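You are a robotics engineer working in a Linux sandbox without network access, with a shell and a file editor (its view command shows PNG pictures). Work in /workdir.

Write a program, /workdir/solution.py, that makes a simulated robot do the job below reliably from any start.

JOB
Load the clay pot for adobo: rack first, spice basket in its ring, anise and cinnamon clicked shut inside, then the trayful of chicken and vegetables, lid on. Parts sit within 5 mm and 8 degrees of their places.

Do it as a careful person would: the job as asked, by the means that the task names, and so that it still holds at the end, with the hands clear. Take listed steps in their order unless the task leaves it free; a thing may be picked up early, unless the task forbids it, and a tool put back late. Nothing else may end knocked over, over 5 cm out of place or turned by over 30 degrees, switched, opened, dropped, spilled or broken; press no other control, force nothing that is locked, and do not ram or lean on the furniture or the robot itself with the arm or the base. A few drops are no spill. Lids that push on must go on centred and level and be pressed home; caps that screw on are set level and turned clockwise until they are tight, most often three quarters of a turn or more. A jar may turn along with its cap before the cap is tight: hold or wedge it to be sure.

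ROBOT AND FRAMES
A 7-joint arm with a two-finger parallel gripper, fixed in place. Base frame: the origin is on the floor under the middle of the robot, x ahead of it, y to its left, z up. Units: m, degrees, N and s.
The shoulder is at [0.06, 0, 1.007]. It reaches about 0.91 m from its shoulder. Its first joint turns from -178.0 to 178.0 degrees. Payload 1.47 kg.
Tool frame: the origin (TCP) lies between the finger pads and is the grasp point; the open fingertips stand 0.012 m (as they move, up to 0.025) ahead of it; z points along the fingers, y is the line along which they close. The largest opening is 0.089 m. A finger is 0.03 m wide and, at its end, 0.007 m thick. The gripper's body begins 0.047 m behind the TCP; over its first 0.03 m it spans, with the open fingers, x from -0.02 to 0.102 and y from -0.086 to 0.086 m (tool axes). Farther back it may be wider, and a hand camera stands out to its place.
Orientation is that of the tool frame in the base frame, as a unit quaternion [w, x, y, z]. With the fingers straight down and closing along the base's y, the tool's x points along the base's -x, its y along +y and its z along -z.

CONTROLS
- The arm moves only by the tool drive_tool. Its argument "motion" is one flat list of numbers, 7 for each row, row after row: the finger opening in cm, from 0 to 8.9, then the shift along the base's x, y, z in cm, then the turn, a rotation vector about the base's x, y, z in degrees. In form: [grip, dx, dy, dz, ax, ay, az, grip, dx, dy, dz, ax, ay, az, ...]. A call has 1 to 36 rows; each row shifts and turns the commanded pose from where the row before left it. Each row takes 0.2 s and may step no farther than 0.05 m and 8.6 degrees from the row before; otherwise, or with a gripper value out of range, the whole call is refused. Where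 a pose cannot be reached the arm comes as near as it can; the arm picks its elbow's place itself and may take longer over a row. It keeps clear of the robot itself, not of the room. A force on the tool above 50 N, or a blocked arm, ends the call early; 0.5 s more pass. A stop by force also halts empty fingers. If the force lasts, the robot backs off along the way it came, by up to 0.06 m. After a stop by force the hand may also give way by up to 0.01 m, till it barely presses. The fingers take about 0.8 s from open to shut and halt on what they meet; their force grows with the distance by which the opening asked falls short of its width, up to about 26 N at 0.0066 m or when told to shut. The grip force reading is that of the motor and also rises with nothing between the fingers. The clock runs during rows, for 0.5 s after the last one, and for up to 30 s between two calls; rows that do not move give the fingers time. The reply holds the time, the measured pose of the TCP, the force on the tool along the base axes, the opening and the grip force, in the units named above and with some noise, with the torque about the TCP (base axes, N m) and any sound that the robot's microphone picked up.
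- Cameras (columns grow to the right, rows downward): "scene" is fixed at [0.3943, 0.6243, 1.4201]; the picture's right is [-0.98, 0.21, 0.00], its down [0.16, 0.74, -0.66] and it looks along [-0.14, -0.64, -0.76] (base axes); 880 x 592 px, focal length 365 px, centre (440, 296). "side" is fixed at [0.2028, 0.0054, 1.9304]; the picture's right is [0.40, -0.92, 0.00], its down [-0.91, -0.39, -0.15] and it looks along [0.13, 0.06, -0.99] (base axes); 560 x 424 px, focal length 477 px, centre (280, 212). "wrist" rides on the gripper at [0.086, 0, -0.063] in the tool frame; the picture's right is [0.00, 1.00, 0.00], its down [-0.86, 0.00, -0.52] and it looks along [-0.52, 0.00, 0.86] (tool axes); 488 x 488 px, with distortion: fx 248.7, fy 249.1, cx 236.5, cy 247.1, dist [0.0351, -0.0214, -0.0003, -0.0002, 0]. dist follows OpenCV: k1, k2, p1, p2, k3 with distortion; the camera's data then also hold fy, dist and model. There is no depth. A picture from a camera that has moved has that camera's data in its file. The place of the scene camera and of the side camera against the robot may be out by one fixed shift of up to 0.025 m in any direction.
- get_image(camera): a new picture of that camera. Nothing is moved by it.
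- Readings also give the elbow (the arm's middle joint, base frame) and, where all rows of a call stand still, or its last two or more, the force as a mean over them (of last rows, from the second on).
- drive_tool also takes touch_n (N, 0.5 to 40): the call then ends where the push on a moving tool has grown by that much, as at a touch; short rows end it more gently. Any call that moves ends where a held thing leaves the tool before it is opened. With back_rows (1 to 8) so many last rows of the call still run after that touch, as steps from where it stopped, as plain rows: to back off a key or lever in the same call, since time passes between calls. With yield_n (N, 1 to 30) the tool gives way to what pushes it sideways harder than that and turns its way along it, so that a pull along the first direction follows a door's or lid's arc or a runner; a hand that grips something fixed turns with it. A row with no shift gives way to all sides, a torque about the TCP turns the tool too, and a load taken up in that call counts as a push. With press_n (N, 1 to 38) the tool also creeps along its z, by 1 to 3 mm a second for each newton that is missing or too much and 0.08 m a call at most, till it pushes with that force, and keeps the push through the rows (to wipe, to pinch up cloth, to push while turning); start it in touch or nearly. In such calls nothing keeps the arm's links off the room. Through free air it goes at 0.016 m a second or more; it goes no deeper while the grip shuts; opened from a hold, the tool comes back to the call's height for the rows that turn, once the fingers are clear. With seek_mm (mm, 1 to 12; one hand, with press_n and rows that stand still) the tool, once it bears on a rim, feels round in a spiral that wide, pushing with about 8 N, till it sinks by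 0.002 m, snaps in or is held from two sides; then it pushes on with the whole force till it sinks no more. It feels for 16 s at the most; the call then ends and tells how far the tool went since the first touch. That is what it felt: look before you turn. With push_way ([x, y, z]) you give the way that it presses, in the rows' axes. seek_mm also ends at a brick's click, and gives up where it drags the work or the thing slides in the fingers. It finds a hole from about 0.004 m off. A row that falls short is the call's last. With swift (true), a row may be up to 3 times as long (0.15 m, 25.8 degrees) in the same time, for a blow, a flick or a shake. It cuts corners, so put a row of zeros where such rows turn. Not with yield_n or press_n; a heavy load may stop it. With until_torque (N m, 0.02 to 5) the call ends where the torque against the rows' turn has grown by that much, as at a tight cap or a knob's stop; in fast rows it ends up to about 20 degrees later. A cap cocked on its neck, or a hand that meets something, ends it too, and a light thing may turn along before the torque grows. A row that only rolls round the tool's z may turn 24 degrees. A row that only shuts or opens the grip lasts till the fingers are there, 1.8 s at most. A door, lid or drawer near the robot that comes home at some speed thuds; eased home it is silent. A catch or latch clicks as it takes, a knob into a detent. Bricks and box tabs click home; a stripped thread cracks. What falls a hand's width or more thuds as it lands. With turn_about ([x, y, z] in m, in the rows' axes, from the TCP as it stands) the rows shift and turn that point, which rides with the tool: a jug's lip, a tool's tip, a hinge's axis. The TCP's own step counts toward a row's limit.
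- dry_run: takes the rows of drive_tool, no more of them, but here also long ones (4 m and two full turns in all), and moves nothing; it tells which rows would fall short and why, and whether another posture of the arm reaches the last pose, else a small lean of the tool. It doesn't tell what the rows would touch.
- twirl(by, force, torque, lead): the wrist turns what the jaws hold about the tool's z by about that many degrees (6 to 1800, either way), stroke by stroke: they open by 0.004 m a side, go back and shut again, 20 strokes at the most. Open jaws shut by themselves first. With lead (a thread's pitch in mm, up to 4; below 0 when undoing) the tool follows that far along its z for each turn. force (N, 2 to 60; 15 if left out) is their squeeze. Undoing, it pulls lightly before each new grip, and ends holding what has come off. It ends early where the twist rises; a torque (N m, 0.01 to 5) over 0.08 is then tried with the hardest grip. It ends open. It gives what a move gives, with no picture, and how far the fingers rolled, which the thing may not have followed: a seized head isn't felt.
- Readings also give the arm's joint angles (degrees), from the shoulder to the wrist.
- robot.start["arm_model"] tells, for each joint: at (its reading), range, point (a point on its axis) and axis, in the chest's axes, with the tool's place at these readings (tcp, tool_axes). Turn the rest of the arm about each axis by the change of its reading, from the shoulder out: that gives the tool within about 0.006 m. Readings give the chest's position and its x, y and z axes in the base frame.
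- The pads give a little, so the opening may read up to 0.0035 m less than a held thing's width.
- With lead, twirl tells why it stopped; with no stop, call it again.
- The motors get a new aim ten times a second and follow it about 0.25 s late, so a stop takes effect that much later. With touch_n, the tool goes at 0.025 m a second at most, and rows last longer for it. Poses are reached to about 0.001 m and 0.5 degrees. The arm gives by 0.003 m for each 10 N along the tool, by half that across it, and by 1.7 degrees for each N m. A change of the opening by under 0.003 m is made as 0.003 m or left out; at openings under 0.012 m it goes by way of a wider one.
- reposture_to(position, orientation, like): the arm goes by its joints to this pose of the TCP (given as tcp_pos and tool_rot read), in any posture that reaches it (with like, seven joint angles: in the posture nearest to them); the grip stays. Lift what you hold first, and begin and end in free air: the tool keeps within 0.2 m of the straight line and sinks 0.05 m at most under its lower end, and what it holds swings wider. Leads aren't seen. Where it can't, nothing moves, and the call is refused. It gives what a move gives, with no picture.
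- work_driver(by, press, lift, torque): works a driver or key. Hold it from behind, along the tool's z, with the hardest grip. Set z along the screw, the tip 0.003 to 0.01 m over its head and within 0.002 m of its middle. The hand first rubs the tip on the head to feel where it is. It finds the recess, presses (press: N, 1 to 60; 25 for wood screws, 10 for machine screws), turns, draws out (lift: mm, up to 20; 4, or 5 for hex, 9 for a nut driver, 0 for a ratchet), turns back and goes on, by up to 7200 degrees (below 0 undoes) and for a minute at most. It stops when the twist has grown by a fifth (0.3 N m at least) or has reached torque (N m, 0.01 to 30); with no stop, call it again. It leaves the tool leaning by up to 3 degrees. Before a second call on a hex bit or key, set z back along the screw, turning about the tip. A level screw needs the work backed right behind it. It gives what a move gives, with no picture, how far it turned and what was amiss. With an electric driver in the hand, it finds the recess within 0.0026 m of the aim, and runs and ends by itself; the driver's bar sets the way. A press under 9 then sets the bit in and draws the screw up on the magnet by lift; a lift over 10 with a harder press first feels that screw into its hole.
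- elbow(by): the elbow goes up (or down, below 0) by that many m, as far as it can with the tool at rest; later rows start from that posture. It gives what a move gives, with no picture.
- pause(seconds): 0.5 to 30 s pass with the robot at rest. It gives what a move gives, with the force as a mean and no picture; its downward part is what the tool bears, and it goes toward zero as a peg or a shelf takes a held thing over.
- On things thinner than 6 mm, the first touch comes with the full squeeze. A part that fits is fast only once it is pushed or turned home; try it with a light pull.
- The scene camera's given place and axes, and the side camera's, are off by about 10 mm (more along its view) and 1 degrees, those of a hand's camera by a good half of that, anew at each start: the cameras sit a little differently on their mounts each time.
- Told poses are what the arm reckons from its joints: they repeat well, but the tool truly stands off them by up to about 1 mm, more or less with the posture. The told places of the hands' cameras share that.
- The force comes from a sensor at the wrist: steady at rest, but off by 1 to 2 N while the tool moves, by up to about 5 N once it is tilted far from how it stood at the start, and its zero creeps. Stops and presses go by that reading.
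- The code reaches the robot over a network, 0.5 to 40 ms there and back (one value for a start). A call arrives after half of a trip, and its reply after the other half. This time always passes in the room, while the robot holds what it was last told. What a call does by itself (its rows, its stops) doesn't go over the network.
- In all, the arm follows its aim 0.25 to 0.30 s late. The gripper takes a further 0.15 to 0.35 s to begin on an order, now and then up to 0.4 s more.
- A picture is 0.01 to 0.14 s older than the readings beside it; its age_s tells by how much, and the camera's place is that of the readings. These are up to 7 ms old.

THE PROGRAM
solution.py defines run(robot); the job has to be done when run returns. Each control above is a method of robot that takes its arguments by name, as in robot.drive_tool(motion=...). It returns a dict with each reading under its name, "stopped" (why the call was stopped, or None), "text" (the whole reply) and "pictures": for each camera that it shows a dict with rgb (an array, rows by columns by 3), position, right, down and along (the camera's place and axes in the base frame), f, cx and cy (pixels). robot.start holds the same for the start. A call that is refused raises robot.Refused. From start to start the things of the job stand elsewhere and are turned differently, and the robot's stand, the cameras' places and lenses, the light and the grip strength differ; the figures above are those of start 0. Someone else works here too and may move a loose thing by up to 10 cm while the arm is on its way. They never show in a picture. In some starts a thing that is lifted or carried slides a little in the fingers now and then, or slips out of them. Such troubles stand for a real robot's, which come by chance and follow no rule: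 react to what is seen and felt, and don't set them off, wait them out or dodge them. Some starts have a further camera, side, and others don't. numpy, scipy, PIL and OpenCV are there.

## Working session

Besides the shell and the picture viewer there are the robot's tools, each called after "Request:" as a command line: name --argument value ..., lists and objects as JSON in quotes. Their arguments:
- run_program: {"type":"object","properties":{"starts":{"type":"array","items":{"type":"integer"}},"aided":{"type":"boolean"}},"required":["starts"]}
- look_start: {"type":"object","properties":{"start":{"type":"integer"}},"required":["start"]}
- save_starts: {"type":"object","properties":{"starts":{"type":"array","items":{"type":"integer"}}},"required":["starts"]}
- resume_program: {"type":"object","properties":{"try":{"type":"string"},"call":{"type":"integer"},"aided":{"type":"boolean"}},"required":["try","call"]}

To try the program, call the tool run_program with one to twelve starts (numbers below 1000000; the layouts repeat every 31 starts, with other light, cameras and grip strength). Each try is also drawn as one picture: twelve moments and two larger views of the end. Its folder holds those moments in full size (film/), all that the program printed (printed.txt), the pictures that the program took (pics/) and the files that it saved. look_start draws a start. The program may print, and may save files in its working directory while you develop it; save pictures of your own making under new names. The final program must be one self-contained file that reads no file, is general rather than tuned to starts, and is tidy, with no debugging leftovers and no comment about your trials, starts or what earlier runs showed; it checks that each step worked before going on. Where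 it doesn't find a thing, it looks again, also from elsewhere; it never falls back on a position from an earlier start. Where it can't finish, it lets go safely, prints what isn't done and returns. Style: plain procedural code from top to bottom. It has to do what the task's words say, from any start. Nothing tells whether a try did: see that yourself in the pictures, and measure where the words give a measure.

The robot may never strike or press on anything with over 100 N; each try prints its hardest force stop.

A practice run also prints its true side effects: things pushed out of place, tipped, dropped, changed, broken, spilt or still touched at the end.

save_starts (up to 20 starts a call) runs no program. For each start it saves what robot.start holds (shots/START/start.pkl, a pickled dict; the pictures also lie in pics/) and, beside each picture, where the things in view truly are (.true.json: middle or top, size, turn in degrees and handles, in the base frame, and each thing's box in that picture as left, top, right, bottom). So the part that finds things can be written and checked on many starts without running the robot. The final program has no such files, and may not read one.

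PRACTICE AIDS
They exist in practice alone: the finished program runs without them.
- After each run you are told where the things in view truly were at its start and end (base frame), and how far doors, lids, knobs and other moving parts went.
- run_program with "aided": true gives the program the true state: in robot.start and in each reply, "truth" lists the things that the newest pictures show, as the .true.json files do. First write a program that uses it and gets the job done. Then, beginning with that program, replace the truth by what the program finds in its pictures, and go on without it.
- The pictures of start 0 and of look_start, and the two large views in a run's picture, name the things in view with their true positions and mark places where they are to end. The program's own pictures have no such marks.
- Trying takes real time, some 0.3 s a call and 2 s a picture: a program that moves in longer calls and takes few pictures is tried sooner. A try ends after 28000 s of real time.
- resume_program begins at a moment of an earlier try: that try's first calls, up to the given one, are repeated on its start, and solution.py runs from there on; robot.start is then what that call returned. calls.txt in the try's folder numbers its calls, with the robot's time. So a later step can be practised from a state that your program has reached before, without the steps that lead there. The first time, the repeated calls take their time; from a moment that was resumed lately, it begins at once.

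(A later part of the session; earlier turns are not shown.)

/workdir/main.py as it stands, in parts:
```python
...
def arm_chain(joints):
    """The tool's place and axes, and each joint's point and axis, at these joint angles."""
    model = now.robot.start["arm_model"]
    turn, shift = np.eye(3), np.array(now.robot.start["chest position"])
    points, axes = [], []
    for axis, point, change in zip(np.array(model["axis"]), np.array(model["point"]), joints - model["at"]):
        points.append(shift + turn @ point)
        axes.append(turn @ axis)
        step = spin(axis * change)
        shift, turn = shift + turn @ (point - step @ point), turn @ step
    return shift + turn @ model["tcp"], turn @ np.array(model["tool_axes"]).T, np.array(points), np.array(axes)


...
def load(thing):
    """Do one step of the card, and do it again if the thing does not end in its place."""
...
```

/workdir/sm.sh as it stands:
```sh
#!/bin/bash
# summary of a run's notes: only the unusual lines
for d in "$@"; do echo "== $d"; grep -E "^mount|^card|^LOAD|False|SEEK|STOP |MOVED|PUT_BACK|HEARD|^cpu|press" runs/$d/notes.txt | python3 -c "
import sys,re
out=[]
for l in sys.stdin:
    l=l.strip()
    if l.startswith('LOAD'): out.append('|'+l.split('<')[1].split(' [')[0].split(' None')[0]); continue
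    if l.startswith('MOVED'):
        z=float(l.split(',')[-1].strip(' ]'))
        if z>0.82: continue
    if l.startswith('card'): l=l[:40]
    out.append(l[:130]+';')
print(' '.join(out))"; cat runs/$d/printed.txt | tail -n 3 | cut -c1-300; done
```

Request:
run_program --starts '[31,32,33,34,35,36]' --aided true

```text
start 31: the program ran to its end; ended at 657 s after 408 calls; force stops 0; side effects: none; picture: runs/017_start31/film.png
truly, at the start (base frame, m): clay pot middle [0.404, 0.024, 0.781], turned -91.0 degrees; braising rack middle [0.642, -0.395, 0.753], turned 90.0 degrees; spice basket middle [0.645, 0.304, 0.763], turned 95.0 degrees; clay pot lid middle [0.402, -0.334, 0.767], turned 89.0 degrees; large star anise middle [0.593, 0.464, 0.748], turned -75.0 degrees; thick cinnamon quill middle [0.667, 0.468, 0.749], turned 93.0 degrees; plump drumstick middle [0.384, 0.268, 0.762], turned -35.0 degrees; plump drumstick middle [0.387, 0.341, 0.762], turned -28.0 degrees; large shiitake cap middle [0.345, 0.406, 0.755], turned -88.0 degrees; large shiitake cap middle [0.365, 0.472, 0.755], turned -18.0 degrees; small garlic head middle [0.419, 0.408, 0.763], turned -88.0 degrees; ginger chunk middle [0.488, 0.311, 0.753], turned -59.0 degrees; red onion half middle [0.465, 0.465, 0.756], turned -58.0 degrees; spice basket lid middle [0.637, 0.394, 0.755], turned 95.0 degrees; yellow tray middle [0.408, 0.368, 0.747], turned -88.0 degrees; leaflet middle [0.647, 0.015, 0.873], turned -90.0 degrees
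truly, at the end (base frame, m): clay pot middle [0.404, 0.024, 0.781], turned -91.0 degrees; braising rack middle [0.402, 0.025, 0.761], turned 88.0 degrees; spice basket middle [0.402, 0.025, 0.774], turned 101.0 degrees; clay pot lid middle [0.403, 0.025, 0.839], turned 87.0 degrees; large star anise middle [0.401, 0.027, 0.763], turned -59.0 degrees; thick cinnamon quill middle [0.4, 0.025, 0.775], turned 62.0 degrees; plump drumstick middle [0.345, 0.036, 0.773], turned -129.0 degrees; plump drumstick middle [0.464, 0.029, 0.773], turned 62.0 degrees; large shiitake cap middle [0.363, -0.033, 0.766], turned -40.0 degrees; large shiitake cap middle [0.449, -0.032, 0.766], turned -10.0 degrees; small garlic head middle [0.402, -0.043, 0.774], turned -85.0 degrees; ginger chunk middle [0.422, 0.095, 0.764], turned 6.0 degrees; red onion half middle [0.378, 0.088, 0.767], turned -33.0 degrees; spice basket lid middle [0.402, 0.025, 0.798], turned 91.0 degrees; leaflet middle [0.647, 0.015, 0.873], turned -90.0 degrees; yellow tray middle [0.408, 0.368, 0.747], turned -88.0 degrees

start 32: the program ran to its end; ended at 640 s after 368 calls; force stops 0; side effects: none; picture: runs/017_start32/film.png
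truly, at the start (base frame, m): clay pot middle [0.401, 0.006, 0.781], turned -91.0 degrees; braising rack middle [0.642, -0.395, 0.753], turned 90.0 degrees; spice basket middle [0.634, 0.335, 0.763], turned 88.0 degrees; clay pot lid middle [0.403, -0.306, 0.767], turned 179.0 degrees; large star anise middle [0.602, 0.499, 0.748], turned -82.0 degrees; thick cinnamon quill middle [0.676, 0.494, 0.749], turned 86.0 degrees; plump drumstick middle [0.386, 0.243, 0.762], turned -29.0 degrees; plump drumstick middle [0.382, 0.316, 0.762], turned -22.0 degrees; large shiitake cap middle [0.335, 0.377, 0.755], turned -83.0 degrees; large shiitake cap middle [0.348, 0.444, 0.755], turned -13.0 degrees; small garlic head middle [0.408, 0.386, 0.763], turned -83.0 degrees; ginger chunk middle [0.486, 0.295, 0.753], turned -54.0 degrees; red onion half middle [0.449, 0.446, 0.756], turned -53.0 degrees; spice basket lid middle [0.637, 0.425, 0.755], turned 88.0 degrees; leaflet middle [0.647, 0.015, 0.873], turned -90.0 degrees
truly, at the end (base frame, m): clay pot middle [0.401, 0.006, 0.781], turned -91.0 degrees; braising rack middle [0.4, 0.006, 0.761], turned 85.0 degrees; spice basket middle [0.399, 0.006, 0.774], turned 89.0 degrees; clay pot lid middle [0.403, -0.306, 0.767], turned 179.0 degrees; large star anise middle [0.4, 0.006, 0.763], turned -100.0 degrees; thick cinnamon quill middle [0.397, 0.004, 0.773], turned -102.0 degrees; plump drumstick middle [0.371, 0.164, 0.762], turned 40.0 degrees; plump drumstick middle [0.46, 0.014, 0.773], turned 63.0 degrees; large shiitake cap middle [0.335, 0.377, 0.755], turned -83.0 degrees; large shiitake cap middle [0.348, 0.444, 0.755], turned -13.0 degrees; small garlic head middle [0.408, 0.386, 0.763], turned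 -83.0 degrees; ginger chunk middle [0.486, 0.295, 0.753], turned -54.0 degrees; red onion half middle [0.449, 0.446, 0.756], turned -53.0 degrees; spice basket lid middle [0.399, 0.006, 0.798], turned 94.0 degrees; leaflet middle [0.647, 0.015, 0.873], turned -90.0 degrees; yellow tray middle [0.401, 0.345, 0.747], turned -83.0 degrees
Stopped: the drumstick could not be picked up. Not done: drumstick, shiitake, shiitake, onion, ginger, garlic, pot lid

start 33: the program ran to its end; ended at 396 s after 246 calls; force stops 0; side effects: none; picture: runs/017_start33/film.png
truly, at the start (base frame, m): clay pot middle [0.409, 0.306, 0.781], turned -47.0 degrees; braising rack middle [0.847, 0.209, 0.753], turned -61.0 degrees; spice basket middle [0.362, 0.653, 0.763], turned 134.0 degrees; clay pot lid middle [0.655, 0.019, 0.767], turned 48.0 degrees; large star anise middle [0.221, 0.744, 0.748], turned -36.0 degrees; thick cinnamon quill middle [0.276, 0.794, 0.749], turned 132.0 degrees; plump drumstick middle [0.22, 0.454, 0.762], turned 7.0 degrees; plump drumstick middle [0.173, 0.51, 0.762], turned 14.0 degrees; large shiitake cap middle [0.099, 0.53, 0.755], turned -46.0 degrees; large shiitake cap middle [0.069, 0.592, 0.755], turned 24.0 degrees; small garlic head middle [0.152, 0.581, 0.763], turned -46.0 degrees; ginger chunk middle [0.269, 0.555, 0.753], turned -17.0 degrees; red onion half middle [0.149, 0.654, 0.756], turned -16.0 degrees; spice basket lid middle [0.299, 0.718, 0.755], turned 134.0 degrees; yellow tray middle [0.171, 0.544, 0.747], turned -46.0 degrees
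truly, at the end (base frame, m): clay pot middle [0.409, 0.306, 0.781], turned -47.0 degrees; braising rack middle [0.41, 0.306, 0.761], turned -74.0 degrees; spice basket middle [0.409, 0.305, 0.774], turned 131.0 degrees; clay pot lid middle [0.655, 0.019, 0.767], turned 48.0 degrees; large star anise middle [0.411, 0.306, 0.763], turned -30.0 degrees; thick cinnamon quill middle [0.407, 0.303, 0.775], turned 98.0 degrees; plump drumstick middle [0.294, 0.519, 0.759], turned -58.0 degrees; plump drumstick middle [0.173, 0.51, 0.762], turned 14.0 degrees; large shiitake cap middle [0.099, 0.53, 0.755], turned -46.0 degrees; large shiitake cap middle [0.069, 0.592, 0.755], turned 24.0 degrees; small garlic head middle [0.152, 0.581, 0.763], turned -46.0 degrees; ginger chunk middle [0.269, 0.556, 0.753], turned -19.0 degrees; red onion half middle [0.149, 0.654, 0.756], turned -16.0 degrees; spice basket lid middle [0.409, 0.305, 0.798], turned 136.0 degrees; yellow tray middle [0.171, 0.544, 0.747], turned -46.0 degrees; white tray middle [0.309, 0.708, 0.747], turned -46.0 degrees
Stopped: the drumstick could not be picked up. Not done: drumstick, drumstick, shiitake, shiitake, onion, ginger, garlic, pot lid

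start 34: the program ran to its end; ended at 4 s after 5 calls; force stops 0; side effects: none; picture: runs/017_start34/film.png
truly, at the start (base frame, m): clay pot middle [0.412, 0.007, 0.781], turned -89.0 degrees; braising rack middle [0.63, -0.429, 0.753], turned 83.0 degrees; spice basket middle [0.63, 0.303, 0.763], turned 93.0 degrees; clay pot lid middle [0.377, -0.304, 0.767], turned 2.0 degrees; large star anise middle [0.583, 0.464, 0.748], turned -77.0 degrees; thick cinnamon quill middle [0.657, 0.466, 0.749], turned 91.0 degrees; plump drumstick middle [0.378, 0.259, 0.762], turned -39.0 degrees; plump drumstick middle [0.386, 0.332, 0.762], turned -32.0 degrees; large shiitake cap middle [0.349, 0.399, 0.755], turned -92.0 degrees; large shiitake cap middle [0.373, 0.464, 0.755], turned -22.0 degrees; small garlic head middle [0.422, 0.396, 0.763], turned -92.0 degrees; ginger chunk middle [0.484, 0.294, 0.753], turned -63.0 degrees; red onion half middle [0.473, 0.449, 0.756], turned -62.0 degrees; spice basket lid middle [0.625, 0.393, 0.755], turned 93.0 degrees; leaflet middle [0.647, 0.015, 0.873], turned -90.0 degrees
truly, at the end (base frame, m): clay pot middle [0.412, 0.007, 0.781], turned -89.0 degrees; braising rack middle [0.63, -0.429, 0.753], turned 83.0 degrees; spice basket middle [0.63, 0.303, 0.763], turned 93.0 degrees; clay pot lid middle [0.377, -0.304, 0.767], turned 2.0 degrees; large star anise middle [0.583, 0.464, 0.748], turned -77.0 degrees; thick cinnamon quill middle [0.657, 0.466, 0.749], turned 91.0 degrees; plump drumstick middle [0.378, 0.259, 0.762], turned -39.0 degrees; plump drumstick middle [0.386, 0.332, 0.762], turned -32.0 degrees; large shiitake cap middle [0.349, 0.399, 0.755], turned -92.0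 degrees; large shiitake cap middle [0.373, 0.464, 0.755], turned -22.0 degrees; small garlic head middle [0.422, 0.396, 0.763], turned -92.0 degrees; ginger chunk middle [0.484, 0.294, 0.753], turned -63.0 degrees; red onion half middle [0.473, 0.449, 0.756], turned -62.0 degrees; spice basket lid middle [0.625, 0.393, 0.755], turned 93.0 degrees; leaflet middle [0.647, 0.015, 0.873], turned -90.0 degrees; leaflet middle [0.579, -0.15, 1.583], turned -90.0 degrees
Stopped: row 1 steps farther than a row can; nothing moved. Not done: rack, basket, anise, cinnamon, basket lid, drumstick, drumstick, shiitake, shiitake, onion, ginger, garlic, pot lid

start 35: the program ran to its end; ended at 615 s after 388 calls; force stops 0; side effects: none; picture: runs/017_start35/film.png
truly, at the start (base frame, m): clay pot middle [0.408, -0.137, 0.781], turned -89.0 degrees; braising rack middle [0.637, -0.534, 0.753], turned 93.0 degrees; spice basket middle [0.611, 0.168, 0.763], turned 95.0 degrees; clay pot lid middle [0.385, -0.495, 0.767], turned 175.0 degrees; large star anise middle [0.56, 0.327, 0.748], turned -75.0 degrees; thick cinnamon quill middle [0.633, 0.331, 0.749], turned 93.0 degrees; plump drumstick middle [0.359, 0.101, 0.762], turned -35.0 degrees; plump drumstick middle [0.362, 0.174, 0.762], turned -28.0 degrees; large shiitake cap middle [0.32, 0.239, 0.755], turned -88.0 degrees; large shiitake cap middle [0.34, 0.305, 0.755], turned -18.0 degrees; small garlic head middle [0.394, 0.241, 0.763], turned -88.0 degrees; ginger chunk middle [0.463, 0.144, 0.753], turned -59.0 degrees; red onion half middle [0.44, 0.298, 0.756], turned -58.0 degrees; spice basket lid middle [0.604, 0.258, 0.755], turned 95.0 degrees; leaflet middle [0.647, -0.135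, 0.873], turned -90.0 degrees; yellow tray middle [0.383, 0.201, 0.747], turned -88.0 degrees
truly, at the end (base frame, m): clay pot middle [0.408, -0.137, 0.781], turned -89.0 degrees; braising rack middle [0.409, -0.136, 0.761], turned 74.0 degrees; spice basket middle [0.409, -0.136, 0.774], turned 99.0 degrees; clay pot lid middle [0.385, -0.495, 0.767], turned 175.0 degrees; large star anise middle [0.409, -0.135, 0.763], turned -62.0 degrees; thick cinnamon quill middle [0.41, -0.138, 0.775], turned 90.0 degrees; plump drumstick middle [0.366, -0.07, 0.794], turned 153.0 degrees; plump drumstick middle [0.466, -0.129, 0.773], turned 62.0 degrees; large shiitake cap middle [0.451, -0.19, 0.766], turned -37.0 degrees; large shiitake cap middle [0.369, -0.196, 0.766], turned -19.0 degrees; small garlic head middle [0.394, 0.241, 0.763], turned -88.0 degrees; ginger chunk middle [0.413, 0.041, 0.756], turned 125.0 degrees; red onion half middle [0.407, -0.07, 0.767], turned -59.0 degrees; spice basket lid middle [0.409, -0.136, 0.798], turned 101.0 degrees; white tray middle [0.605, 0.244, 0.747], turned -85.0 degrees; yellow tray middle [0.383, 0.201, 0.747], turned -88.0 degrees
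Stopped: there is no room for the hand. Not done: ginger, garlic, pot lid

start 36: the program ran to its end; ended at 805 s after 489 calls; force stops 0; side effects: none; picture: runs/017_start36/film.png
truly, at the start (base frame, m): clay pot middle [0.389, 0.269, 0.781], turned -45.0 degrees; braising rack middle [0.896, 0.098, 0.753], turned 49.0 degrees; spice basket middle [0.334, 0.619, 0.763], turned 129.0 degrees; clay pot lid middle [0.628, -0.025, 0.767], turned 130.0 degrees; large star anise middle [0.201, 0.721, 0.748], turned -41.0 degrees; thick cinnamon quill middle [0.259, 0.767, 0.749], turned 128.0 degrees; plump drumstick middle [0.177, 0.444, 0.762], turned 9.0 degrees; plump drumstick middle [0.128, 0.498, 0.762], turned 16.0 degrees; large shiitake cap middle [0.053, 0.516, 0.755], turned -44.0 degrees; large shiitake cap middle [0.021, 0.577, 0.755], turned 26.0 degrees; small garlic head middle [0.104, 0.569, 0.763], turned -44.0 degrees; ginger chunk middle [0.222, 0.546, 0.753], turned -15.0 degrees; red onion half middle [0.099, 0.642, 0.756], turned -14.0 degrees; spice basket lid middle [0.276, 0.689, 0.755], turned 129.0 degrees
truly, at the end (base frame, m): clay pot middle [0.389, 0.269, 0.781], turned -45.0 degrees; braising rack middle [0.39, 0.269, 0.761], turned 52.0 degrees; spice basket middle [0.389, 0.268, 0.774], turned 132.0 degrees; clay pot lid middle [0.628, -0.025, 0.767], turned 130.0 degrees; large star anise middle [0.389, 0.27, 0.763], turned -27.0 degrees; thick cinnamon quill middle [0.387, 0.266, 0.773], turned -7.0 degrees; plump drumstick middle [0.326, 0.277, 0.773], turned -94.0 degrees; plump drumstick middle [0.428, 0.314, 0.773], turned 109.0 degrees; large shiitake cap middle [0.405, 0.207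, 0.766], turned -31.0 degrees; large shiitake cap middle [0.458, 0.262, 0.766], turned 45.0 degrees; small garlic head middle [0.104, 0.569, 0.763], turned -44.0 degrees; ginger chunk middle [0.308, 0.311, 0.78], turned 104.0 degrees; red onion half middle [0.341, 0.316, 0.767], turned 16.0 degrees; spice basket lid middle [0.389, 0.268, 0.798], turned 125.0 degrees; yellow tray middle [0.125, 0.532, 0.747], turned -44.0 degrees; white tray middle [0.285, 0.678, 0.747], turned -51.0 degrees
Stopped: the ginger could not be picked up. Not done: ginger, garlic, pot lid
```

```bash
cd /workdir && cat runs/017_start34/notes.txt | cut -c1-220; cat runs/017_start34/calls.txt | cut -c1-260; ./sm.sh 017_start{31,32,33,35,36}
```

```text
STOP the arm was blocked; the commanded pose is now the measured one
STOP stopped in row 2: the arm was blocked (hand on something outside); the commanded pose is now the measured one
move [0.3238 0.3768 1.13  ] 55 31  off [ 155.3 -378.1   26.9] F [0.0, -0.2, 0.2] w 0.0889 [-73 -39  42 112  44  88 110] 2.6 STOPPED
STOP the arm was blocked; the commanded pose is now the measured one
cpu 0
1 1.8 s reposture_to
2 2.6 s drive_tool
3 2.7 s get_image
4 3.9 s reposture_to
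== 017_start31
mount [  2.3  -0.8 -10.4   0.3  -0.8   0.2] True err [-0.7  0.8] dz 0 tilt 0; card True [0.5479 0.0175] 359.5 [179.125; |rack |basket HEARD thud; STOP INJECTED DROP at [0.5898, 0.3056, 0.8876]; => put_in False; MOVED spice basket [0.645, 0.304, 0.763] [0.604, 0.305, 0.763]; SEEK <basket [0.5897 0.3054]> [0.5897 0.3054]; |anise |cinnamon |basket lid => close_on <basket lid [0.6372 0.3946]> False; MOVED spice basket lid [0.637, 0.394, 0.755] [0.641, 0.313, 0.755]; => approach False; HEARD snap; press (18,) {} t: 328.1 foot 0.0430 []; |drumstick |drumstick |shiitake |shiitake |onion |ginger |garlic |pot lid cpu 42;
== 017_start32
mount [ 2.  -6.6 -0.5 -0.1 -1.1 -0.6] True err [-0.5  0.1] dz 0 tilt 0; card True [0.5444 0.0161] 0.0 [161.44568; |rack |basket |anise |cinnamon |basket lid HEARD snap; press (18,) {} t: 268.1 foot 0.0434 []; |drumstick STOP INJECTED DROP at [0.3903, 0.1484, 0.8708]; => put_in False; SEEK <drumstick [0.4142 0.1655] 7> [0.4142 0.1655]; => approach False; |drumstick SEEK <drumstick None 11> [0.4002 0.0062]; SEEK <drumstick None 285> [0.5014 0.0542]; => approach False; SEEK <drumstick None 213> [ 0.4299 -0.099 ]; => approach False; SEEK <drumstick None 289> [0.5016 0.0529]; => approach False; SEEK <drumstick None 213> [ 0.4337 -0.0984]; => approach False; SEEK <drumstick None 288> [0.502  0.0516]; => approach False; SEEK <drumstick None 31> [ 0.4099 -0.1228]; => approach False; SEEK <drumstick None 71> [ 0.513  -0.0092]; => approach False; cpu 105;
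Stopped: the drumstick could not be picked up. Not done: drumstick, shiitake, shiitake, onion, ginger, garlic, pot lid
== 017_start33
mount [-2.   1.4 -2.6  0.1  0.4 -0.4] True err [1.5 0. ] dz 0 tilt 0; card True [0.5206 0.3981] 45.5 [197.4324; |rack |basket |anise |cinnamon |basket lid HEARD thud; STOP INJECTED DROP at [0.2791, 0.6942, 0.8826]; => put_in False; MOVED spice basket lid [0.299, 0.718, 0.755] [0.278, 0.694, 0.755]; SEEK <basket lid [0.2801 0.6967]> [0.2801 0.6967]; HEARD snap; press (18,) {} t: 303.9 foot 0.0433 []; |drumstick STOP INJECTED DROP at [0.3381, 0.3751, 0.8715]; => put_in False; SEEK <drumstick [0.336  0.4047] 44> [0.336  0.4047]; => approach False; => approach False; => approach False; => approach False; => approach False; => approach False; => approach False; cpu 39;
Stopped: the drumstick could not be picked up. Not done: drumstick, drumstick, shiitake, shiitake, onion, ginger, garlic, pot lid
== 017_start35
mount [-3.5 -2.1  3.6 -1.   0.3  0.2] True err [-0.7  0.6] dz 0 tilt 0; card True [ 0.5419 -0.1352] 0.5 [204.397; |rack |basket |anise |cinnamon HEARD thud; STOP INJECTED DROP at [0.6055, 0.3315, 0.8688]; => put_in False; MOVED thick cinnamon quill [0.633, 0.331, 0.749] [0.601, 0.326, 0.749]; SEEK <cinnamon [0.6061 0.3315] 177> [0.6061 0.3315]; |basket lid HEARD snap; press (18,) {} t: 301.5 foot 0.0421 []; |drumstick |drumstick => approach False; STOP INJECTED DROP at [0.3485, -0.0418, 0.8717]; => put_in False; SEEK <drumstick [ 0.358  -0.0705]> [ 0.358  -0.0705]; |shiitake |shiitake |onion |ginger STOP INJECTED DROP at [0.399, 0.0402, 0.871]; => put_in False; MOVED ginger chunk [0.463, 0.144, 0.753] [0.413, 0.041, 0.756]; SEEK <ginger [0.3992 0.0402] 98> [0.3992 0.0402]; cpu 50;
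Stopped: there is no room for the hand. Not done: ginger, garlic, pot lid
== 017_start36
mount [-2.4 -1.  -0.7 -0.7 -0.  -0.2] True err [ 0.3 -0.7] dz 0 tilt 0; card True [0.4819 0.3597] 45.5 [156.4345; |rack |basket |anise |cinnamon |basket lid HEARD snap; press (18,) {} t: 268.3 foot 0.0446 []; |drumstick |drumstick STOP INJECTED DROP at [0.2984, 0.2793, 0.8699]; => put_in False; SEEK <drumstick [0.3214 0.2597] 46> [0.3214 0.2597]; |shiitake |shiitake STOP INJECTED DROP at [0.1843, 0.3952, 0.8682]; => put_in False; SEEK <shiitake [0.1844 0.3961]> [0.1844 0.3961]; => approach False; |onion |ginger STOP INJECTED DROP at [0.2948, 0.31, 0.8699]; => put_in False; MOVED ginger chunk [0.222, 0.546, 0.753] [0.308, 0.311, 0.78]; SEEK <ginger [0.2948 0.3102] 144> [0.2948 0.3102]; SEEK <ginger None 134> [0.2279 0.599 ]; => approach False; SEEK <ginger None 45> [0.3506 0.5581]; => approach False; SEEK <ginger None 135> [0.2317 0.6065]; => approach False; SEEK <ginger None 128> [0.2105 0.6285]; => approach False; SEEK <ginger None 130> [0.1865 0.6562]; => approach False; SEEK <ginger None 40> [0.351  0.5578]; => approach False; SEEK <ginger None 134> [0.2285 0.5983]; => approach False; cpu 87;
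Stopped: the ginger could not be picked up. Not done: ginger, garlic, pot lid
```

View /workdir/runs/017_start34/film.png

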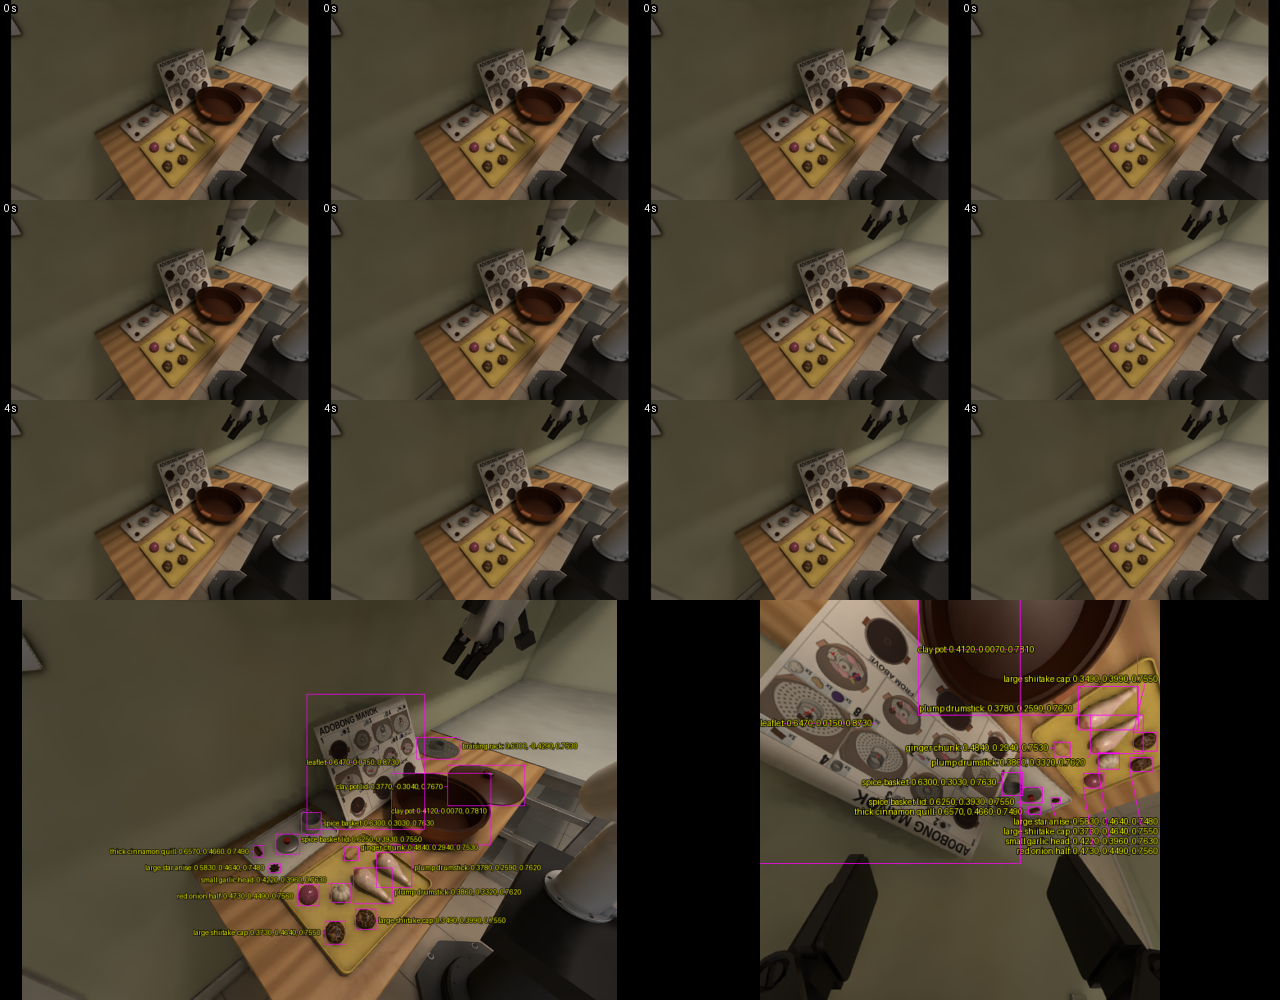

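Request:
save_starts --starts '[34]'

```text
shots/34: start.pkl, pics/000_scene.true.json, pics/000_wrist.true.json, pics/000_side.true.json
```

```bash
cd /workdir && python3 - <<'E'
import pickle,glob,json,numpy as np
np.set_printoptions(suppress=True,precision=3,linewidth=200)
for d in sorted(glob.glob('shots/*/start.pkl'),key=lambda p:int(p.split('/')[1])):
    s=pickle.load(open(d,'rb'))
    print(d.split('/')[1], s['tcp_pos'], s['tool_rot'], np.round(s['joint angles']).astype(int), s['elbow'], list(s['pictures']))
E
cat shots/34/pics/000_side.true.json | python3 -c "
import json,sys
for t in (lambda x: x if isinstance(x,list) else x.get('things',x))(json.load(sys.stdin)): print(t['name'],t['centre'],t.get('size'))"; ls runs/017_start34 runs/017_start34/*/
```

```text
0 [0.1993, 0.4331, 1.104] [-0.001, -0.001, 1.0, 0.001] [  71   -4    1   99    0   85 -108] [0.069, 0.0291, 1.3031] ['scene', 'wrist', 'side']
1 [0.3968, 0.1793, 1.0299] [0.0, 0.0, 1.0, 0.0] [  67  -23  -33  125  -13   75 -140] [0.057, -0.0792, 1.294] ['scene', 'wrist', 'side']
2 [0.2817, 0.4188, 1.1144] [0.0, 0.0, 1.0, 0.0] [  62    0    0   93    0   87 -118] [0.0841, 0.0459, 1.3] ['scene', 'wrist', 'side']
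3 [0.2782, 0.3934, 1.0536] [0.0, 0.0, 1.0, 0.001] [  60   -6    1  109    0   77 -119] [0.0699, 0.0199, 1.3041] ['scene', 'wrist', 'side']
4 [0.3498, 0.1197, 1.1144] [0.001, 0.0, 1.0, 0.0] [  70  -39  -31  120  -19   94 -136] [0.0349, -0.148, 1.264] ['scene', 'wrist', 'side']
5 [0.1775, 0.4484, 1.0334] [0.001, 0.0, 1.0, -0.001] [  72   -3    3  109    0   74 -105] [0.0691, 0.0359, 1.3018] ['scene', 'wrist', 'side']
6 [0.3801, 0.1236, 1.0436] [-0.001, 0.001, 1.0, 0.0] [  74  -37  -40  128  -23   82 -136] [0.0529, -0.149, 1.264] ['scene', 'wrist', 'side']
7 [0.4357, 0.3089, 1.0343] [0.0, 0.0, 1.0, 0.0] [  38    1    2  104    0   74 -141] [0.1059, 0.0381, 1.299] ['scene', 'wrist', 'side']
8 [0.3807, 0.0934, 1.0676] [0.0, 0.0, 1.0, 0.001] [  67  -38  -37  126  -22   86 -142] [0.0329, -0.1482, 1.2638] ['scene', 'wrist', 'side']
9 [0.4418, -0.1365, 1.0218] [-0.001, -0.001, 1.0, 0.0] [-45 -15  23 122   6  72 155] [0.053, 0.036, 1.302] ['scene', 'wrist', 'side']
10 [0.2496, 0.2902, 1.0301] [0.0, 0.0, 1.0, 0.0] [  57  -26    0  131    0   74 -123] [0.0168, -0.067, 1.294] ['scene', 'wrist', 'side']
11 [0.4382, -0.1494, 1.0613] [0.0, -0.001, 1.0, 0.0] [-46 -15  21 116   6  78 153] [0.0531, 0.035, 1.3031] ['scene', 'wrist', 'side']
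12 [0.4452, 0.1273, 1.0052] [0.0, 0.0, 1.0, 0.0] [  83  -26  -55  124  -22   73 -142] [0.09, -0.108, 1.283] ['scene', 'wrist', 'side']
13 [0.416, -0.2027, 1.0204] [0.0, 0.0, 1.0, 0.0] [-42 -13  11 122   3  71 148] [0.053, 0.019, 1.3042] ['scene', 'wrist', 'side']
14 [0.3655, 0.1412, 1.0295] [0.0, 0.001, 1.0, 0.001] [  67  -34  -33  132  -18   78 -137] [0.0352, -0.13, 1.2739] ['scene', 'wrist', 'side']
15 [0.373, 0.2736, 1.0952] [0.0, 0.0, 1.0, -0.001] [  41  -12    0  109    0   83 -139] [0.0531, -0.0061, 1.305] ['scene', 'wrist', 'side']
16 [0.4544, 0.0036, 1.0827] [0.001, 0.0, 1.0, 0.0] [  81  -40  -56  112  -33   92 -149] [0.0759, -0.1732, 1.2491] ['scene', 'wrist', 'side']
17 [0.3915, 0.14, 1.0899] [0.001, 0.0, 1.0, 0.0] [  72  -30  -36  118  -18   87 -140] [0.0551, -0.1161, 1.2809] ['scene', 'wrist', 'side']
18 [0.3921, -0.2542, 1.0818] [0.0, -0.001, 1.0, 0.0] [-37 -12  -1 111   0  81 143] [0.0529, 0.0039, 1.305] ['scene', 'wrist', 'side']
19 [0.2205, 0.411, 1.0812] [0.0, 0.0, 1.0, 0.0] [  68   -7    1  106    0   81 -112] [0.0651, 0.0141, 1.304] ['scene', 'wrist', 'side']
20 [0.3848, 0.0685, 1.0547] [-0.001, 0.0, 1.0, -0.002] [  75  -45  -43  128  -29   89 -138] [0.048, -0.1831, 1.2409] ['scene', 'wrist', 'side']
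21 [0.4574, 0.1551, 1.0664] [0.001, -0.001, 1.0, 0.0] [  96  -26  -61  111  -23   83 -139] [0.117, -0.1, 1.281] ['scene', 'wrist', 'side']
22 [0.2365, 0.3775, 1.0816] [0.0, 0.0, 1.0, 0.0] [  65  -12    0  111    0   81 -115] [0.0559, -0.009, 1.3049] ['scene', 'wrist', 'side']
23 [0.375, -0.0319, 1.0917] [0.0, 0.0, 1.0, 0.0] [  71  -56  -43  122  -36  102 -145] [0.023, -0.2209, 1.2032] ['scene', 'wrist', 'side']
24 [0.345, 0.3732, 1.0575] [0.0, -0.001, 1.0, 0.0] [  51   -2    2  104    0   78 -128] [0.086, 0.034, 1.3021] ['scene', 'wrist', 'side']
25 [0.4525, 0.0563, 1.0729] [0.001, 0.0, 1.0, 0.0] [  86  -38  -56  114  -31   89 -144] [0.091, -0.16, 1.2559] ['scene', 'wrist', 'side']
26 [0.2792, 0.3136, 1.0381] [0.0, -0.001, 1.0, 0.0] [  56  -19   -1  124    0   74 -125] [0.0372, -0.037, 1.3009] ['scene', 'wrist', 'side']
27 [0.1583, 0.4354, 1.0856] [0.0, 0.0, 1.0, 0.001] [  76   -6    2  104    0   82 -103] [0.064, 0.02, 1.3039] ['scene', 'wrist', 'side']
28 [0.0195, 0.5191, 1.0427] [0.0, -0.001, 1.0, 0.001] [ 94   8   0  95   0  77 -86] [0.0529, 0.0931, 1.29] ['scene', 'wrist', 'side']
29 [0.3384, 0.1118, 1.1145] [0.0, 0.0, 1.0, 0.0] [  63  -39  -26  122  -16   94 -139] [0.014, -0.143, 1.2639] ['scene', 'wrist', 'side']
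30 [0.4297, 0.3164, 1.0684] [0.0, 0.0, 1.0, 0.0] [  39    2    2   98    0   80 -139] [0.1059, 0.039, 1.299] ['scene', 'wrist', 'side']
34 [0.4631, 0.012, 1.0609] [0.0, 0.0, 1.0, 0.0] [-92 -56  59 113  46 100 141] [0.1149, 0.2241, 1.1948] ['scene', 'wrist', 'side']
clay pot [0.412, 0.007, 0.781] [0.304, 0.262, 0.083]
braising rack [0.63, -0.429, 0.753] [0.192, 0.192, 0.026]
spice basket [0.63, 0.303, 0.763] [0.056, 0.056, 0.038]
clay pot lid [0.377, -0.304, 0.767] [0.246, 0.246, 0.053]
large star anise [0.583, 0.464, 0.748] [0.028, 0.028, 0.009]
thick cinnamon quill [0.657, 0.466, 0.749] [0.01, 0.015, 0.031]
plump drumstick [0.378, 0.259, 0.762] [0.038, 0.042, 0.104]
plump drumstick [0.386, 0.332, 0.762] [0.038, 0.042, 0.104]
large shiitake cap [0.349, 0.399, 0.755] [0.043, 0.041, 0.021]
large shiitake cap [0.373, 0.464, 0.755] [0.043, 0.041, 0.021]
small garlic head [0.422, 0.396, 0.763] [0.041, 0.041, 0.039]
ginger chunk [0.484, 0.294, 0.753] [0.019, 0.026, 0.042]
red onion half [0.473, 0.449, 0.756] [0.048, 0.046, 0.025]
spice basket lid [0.625, 0.393, 0.755] [0.062, 0.062, 0.023]
leaflet [0.647, 0.015, 0.873] [0.42, 0.193, 0.265]
runs/017_start34:
calls.txt
film
film.png
log.pkl
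notes.txt
pics
printed.txt
solution.py

runs/017_start34/film/:
00_0s.png
01_0s.png
02_0s.png
03_0s.png
04_0s.png
05_0s.png
06_4s.png
07_4s.png
08_4s.png
09_4s.png
10_4s.png
11_4s.png

runs/017_start34/pics/:
000_scene.json
000_scene.png
000_side.json
000_side.png
000_wrist.json
000_wrist.png
003_wrist.json
003_wrist.png
```

View /workdir/shots/34/pics/000_side.png

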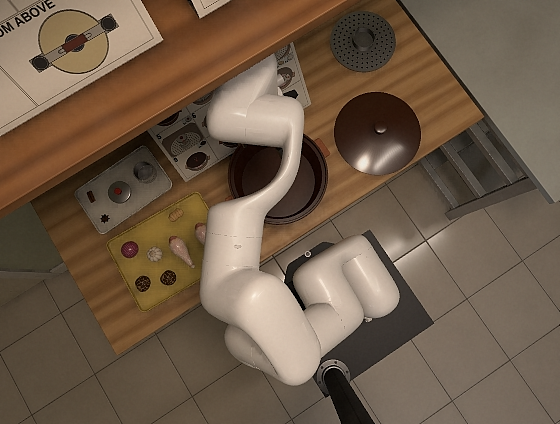

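```bash
cd /workdir && python3 - <<'E'
import cv2,numpy as np,json
ims=[]
for n in list(range(31))+[34]:
    im=cv2.imread(f'shots/{n}/pics/000_side.png'); im=cv2.resize(im,(240,182),interpolation=cv2.INTER_AREA)
    cv2.putText(im,str(n),(3,178),0,0.6,(0,255,255),2); ims.append(im)
cv2.imwrite('v/m.png',np.vstack([np.hstack(ims[i:i+6]+[np.zeros_like(ims[0])]*(6-len(ims[i:i+6]))) for i in range(0,len(ims),6)]))
import glob
for n in list(range(31))+[34]:
    seen=set()
    for f in glob.glob(f'shots/{n}/pics/*.true.json'):
        x=json.load(open(f)); x=x if isinstance(x,list) else x.get('things')
        for t in x:
            if t['centre'][2]>0.9 or t['name']=='leaflet': seen.add((t['name'],tuple(t['centre']),tuple(t['size']),t.get('yaw')))
    print(n,seen)
E
```

```text
0 set()
1 {('leaflet', (0.647, 0.015, 0.873), (0.42, 0.193, 0.265), -90.0)}
2 {('leaflet', (0.588, 0.468, 0.873), (0.42, 0.193, 0.265), -45.0)}
3 set()
4 set()
5 set()
6 {('leaflet', (0.647, -0.035, 0.873), (0.42, 0.193, 0.265), -90.0)}
7 set()
8 {('leaflet', (0.647, -0.085, 0.873), (0.42, 0.193, 0.265), -90.0)}
9 {('leaflet', (0.647, -0.135, 0.873), (0.42, 0.193, 0.265), -90.0)}
10 {('leaflet', (0.588, 0.397, 0.873), (0.42, 0.193, 0.265), -45.0)}
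11 {('leaflet', (0.65, -0.031, 0.873), (0.42, 0.193, 0.265), -90.0)}
12 {('leaflet', (0.553, 0.433, 0.873), (0.42, 0.193, 0.265), -45.0)}
13 {('leaflet', (0.647, -0.035, 0.873), (0.42, 0.193, 0.265), -90.0)}
14 {('leaflet', (0.553, 0.433, 0.873), (0.42, 0.193, 0.265), -45.0)}
15 set()
16 set()
17 {('leaflet', (0.553, 0.433, 0.873), (0.42, 0.193, 0.265), -45.0)}
18 {('leaflet', (0.647, -0.135, 0.873), (0.42, 0.193, 0.265), -90.0)}
19 set()
20 {('leaflet', (0.697, 0.065, 0.873), (0.42, 0.193, 0.265), -90.0)}
21 {('leaflet', (0.697, 0.015, 0.873), (0.42, 0.193, 0.265), -90.0)}
22 set()
23 {('leaflet', (0.697, 0.065, 0.873), (0.42, 0.193, 0.265), -90.0)}
24 {('leaflet', (0.588, 0.397, 0.873), (0.42, 0.193, 0.265), -45.0)}
25 set()
26 set()
27 set()
28 set()
29 {('leaflet', (0.647, 0.015, 0.873), (0.42, 0.193, 0.265), -90.0)}
30 {('leaflet', (0.617, 0.443, 0.873), (0.42, 0.193, 0.265), -45.0)}
34 {('leaflet', (0.647, 0.015, 0.873), (0.42, 0.193, 0.265), -90.0)}
```

View /workdir/v/m.png

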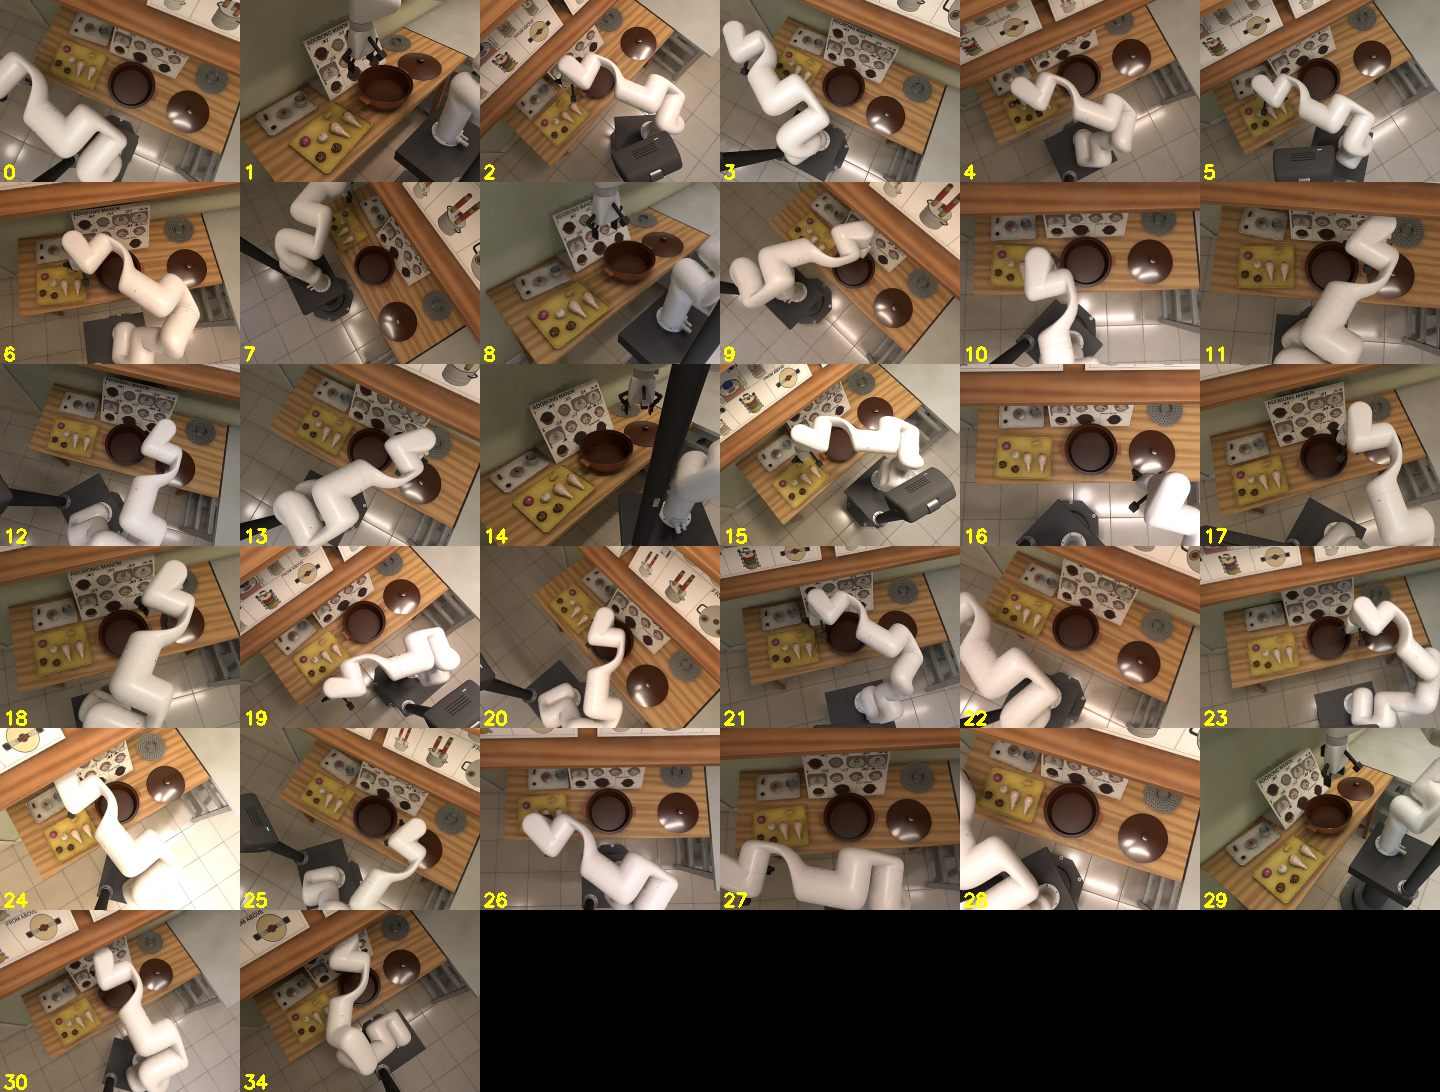

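```bash
cd /workdir && cat > shelf.py <<'E'
import cv2,numpy as np,json,glob
A,Z=np.meshgrid(np.arange(-0.4,0.2,0.002),np.arange(1.7,1.2,-0.002))
acc=np.zeros(A.shape); col=[]
for n in [2,6,9,10,11,12,13,17,18,20,21,23,24,30,34]:
    card=None
    for f in glob.glob(f'shots/{n}/pics/*.true.json'):
        x=json.load(open(f)); x=x if isinstance(x,list) else x.get('things')
        for t in x:
            if t['name']=='leaflet' and t['centre'][2]<1: card=t
    c=json.load(open(f'shots/{n}/pics/000_side.json')); im=cv2.imread(f'shots/{n}/pics/000_side.png').astype(np.float32)
    f=np.radians(card['yaw']+90); a=np.array([np.cos(f),np.sin(f),0]); l=np.array([-a[1],a[0],0]); o=np.r_[card['centre'][:2],0]
    P=np.array(c['position']); R=np.array([c['right'],c['down'],c['along']]).T
    ca=(P-o)@a; cl=(P-o)@l
    th=np.radians(np.arange(-10,60,0.1)); prof=[]
    for s in np.linspace(-0.3,0.3,41):
        d=np.sin(th)[:,None]*a-np.cos(th)[:,None]*[0,0,1]+s*l; q=d@R
        uv=(q[:,:2]/q[:,2:]*c['f']+[c['cx'],c['cy']]).astype(np.float32)
        v=cv2.remap(im,uv[None],None,cv2.INTER_LINEAR,borderValue=(np.nan,)*3)[0]; prof.append(v)
    prof=np.array(prof); g=np.nanmedian(np.abs(np.log(prof[:,4:]+5)-np.log(prof[:,:-4]+5)).sum(2),0); g=np.nan_to_num(g)
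    m=np.nan_to_num(np.nanmedian(prof,0))
    T=np.arctan2(A-ca,P[2]-Z); acc+=np.interp(T,th[2:-2],np.minimum(g,0.5))
    print(n,'cam ahead %.3f z %.3f'%(ca,P[2]))
out=cv2.resize(np.uint8(255*acc/acc.max()),None,fx=3,fy=3); out=cv2.cvtColor(out,cv2.COLOR_GRAY2BGR)
for a in np.arange(-0.4,0.2,0.05): cv2.putText(out,'%.2f'%a,(int((a+0.4)/0.002*3),12),0,0.4,(0,255,255)); cv2.line(out,(int((a+0.4)/0.002*3),0),(int((a+0.4)/0.002*3),20),(0,255,255))
for z in np.arange(1.65,1.2,-0.05): cv2.putText(out,'%.2f'%z,(0,int((1.7-z)/0.002*3)),0,0.4,(0,255,255)); cv2.line(out,(0,int((1.7-z)/0.002*3)),(40,int((1.7-z)/0.002*3)),(0,255,255))
cv2.imwrite('v/m.png',out)
E
python3 shelf.py 2>/dev/null
```

```text
2 cam ahead -0.555 z 2.209
6 cam ahead -0.581 z 1.888
9 cam ahead -0.450 z 1.922
10 cam ahead -0.428 z 1.937
11 cam ahead -0.439 z 1.924
12 cam ahead -0.584 z 1.908
13 cam ahead -0.473 z 1.856
17 cam ahead -0.583 z 1.908
18 cam ahead -0.546 z 1.883
20 cam ahead -0.569 z 2.222
21 cam ahead -0.696 z 2.209
23 cam ahead -0.690 z 2.199
24 cam ahead -0.472 z 1.903
30 cam ahead -0.495 z 1.910
34 cam ahead -0.464 z 1.921
```

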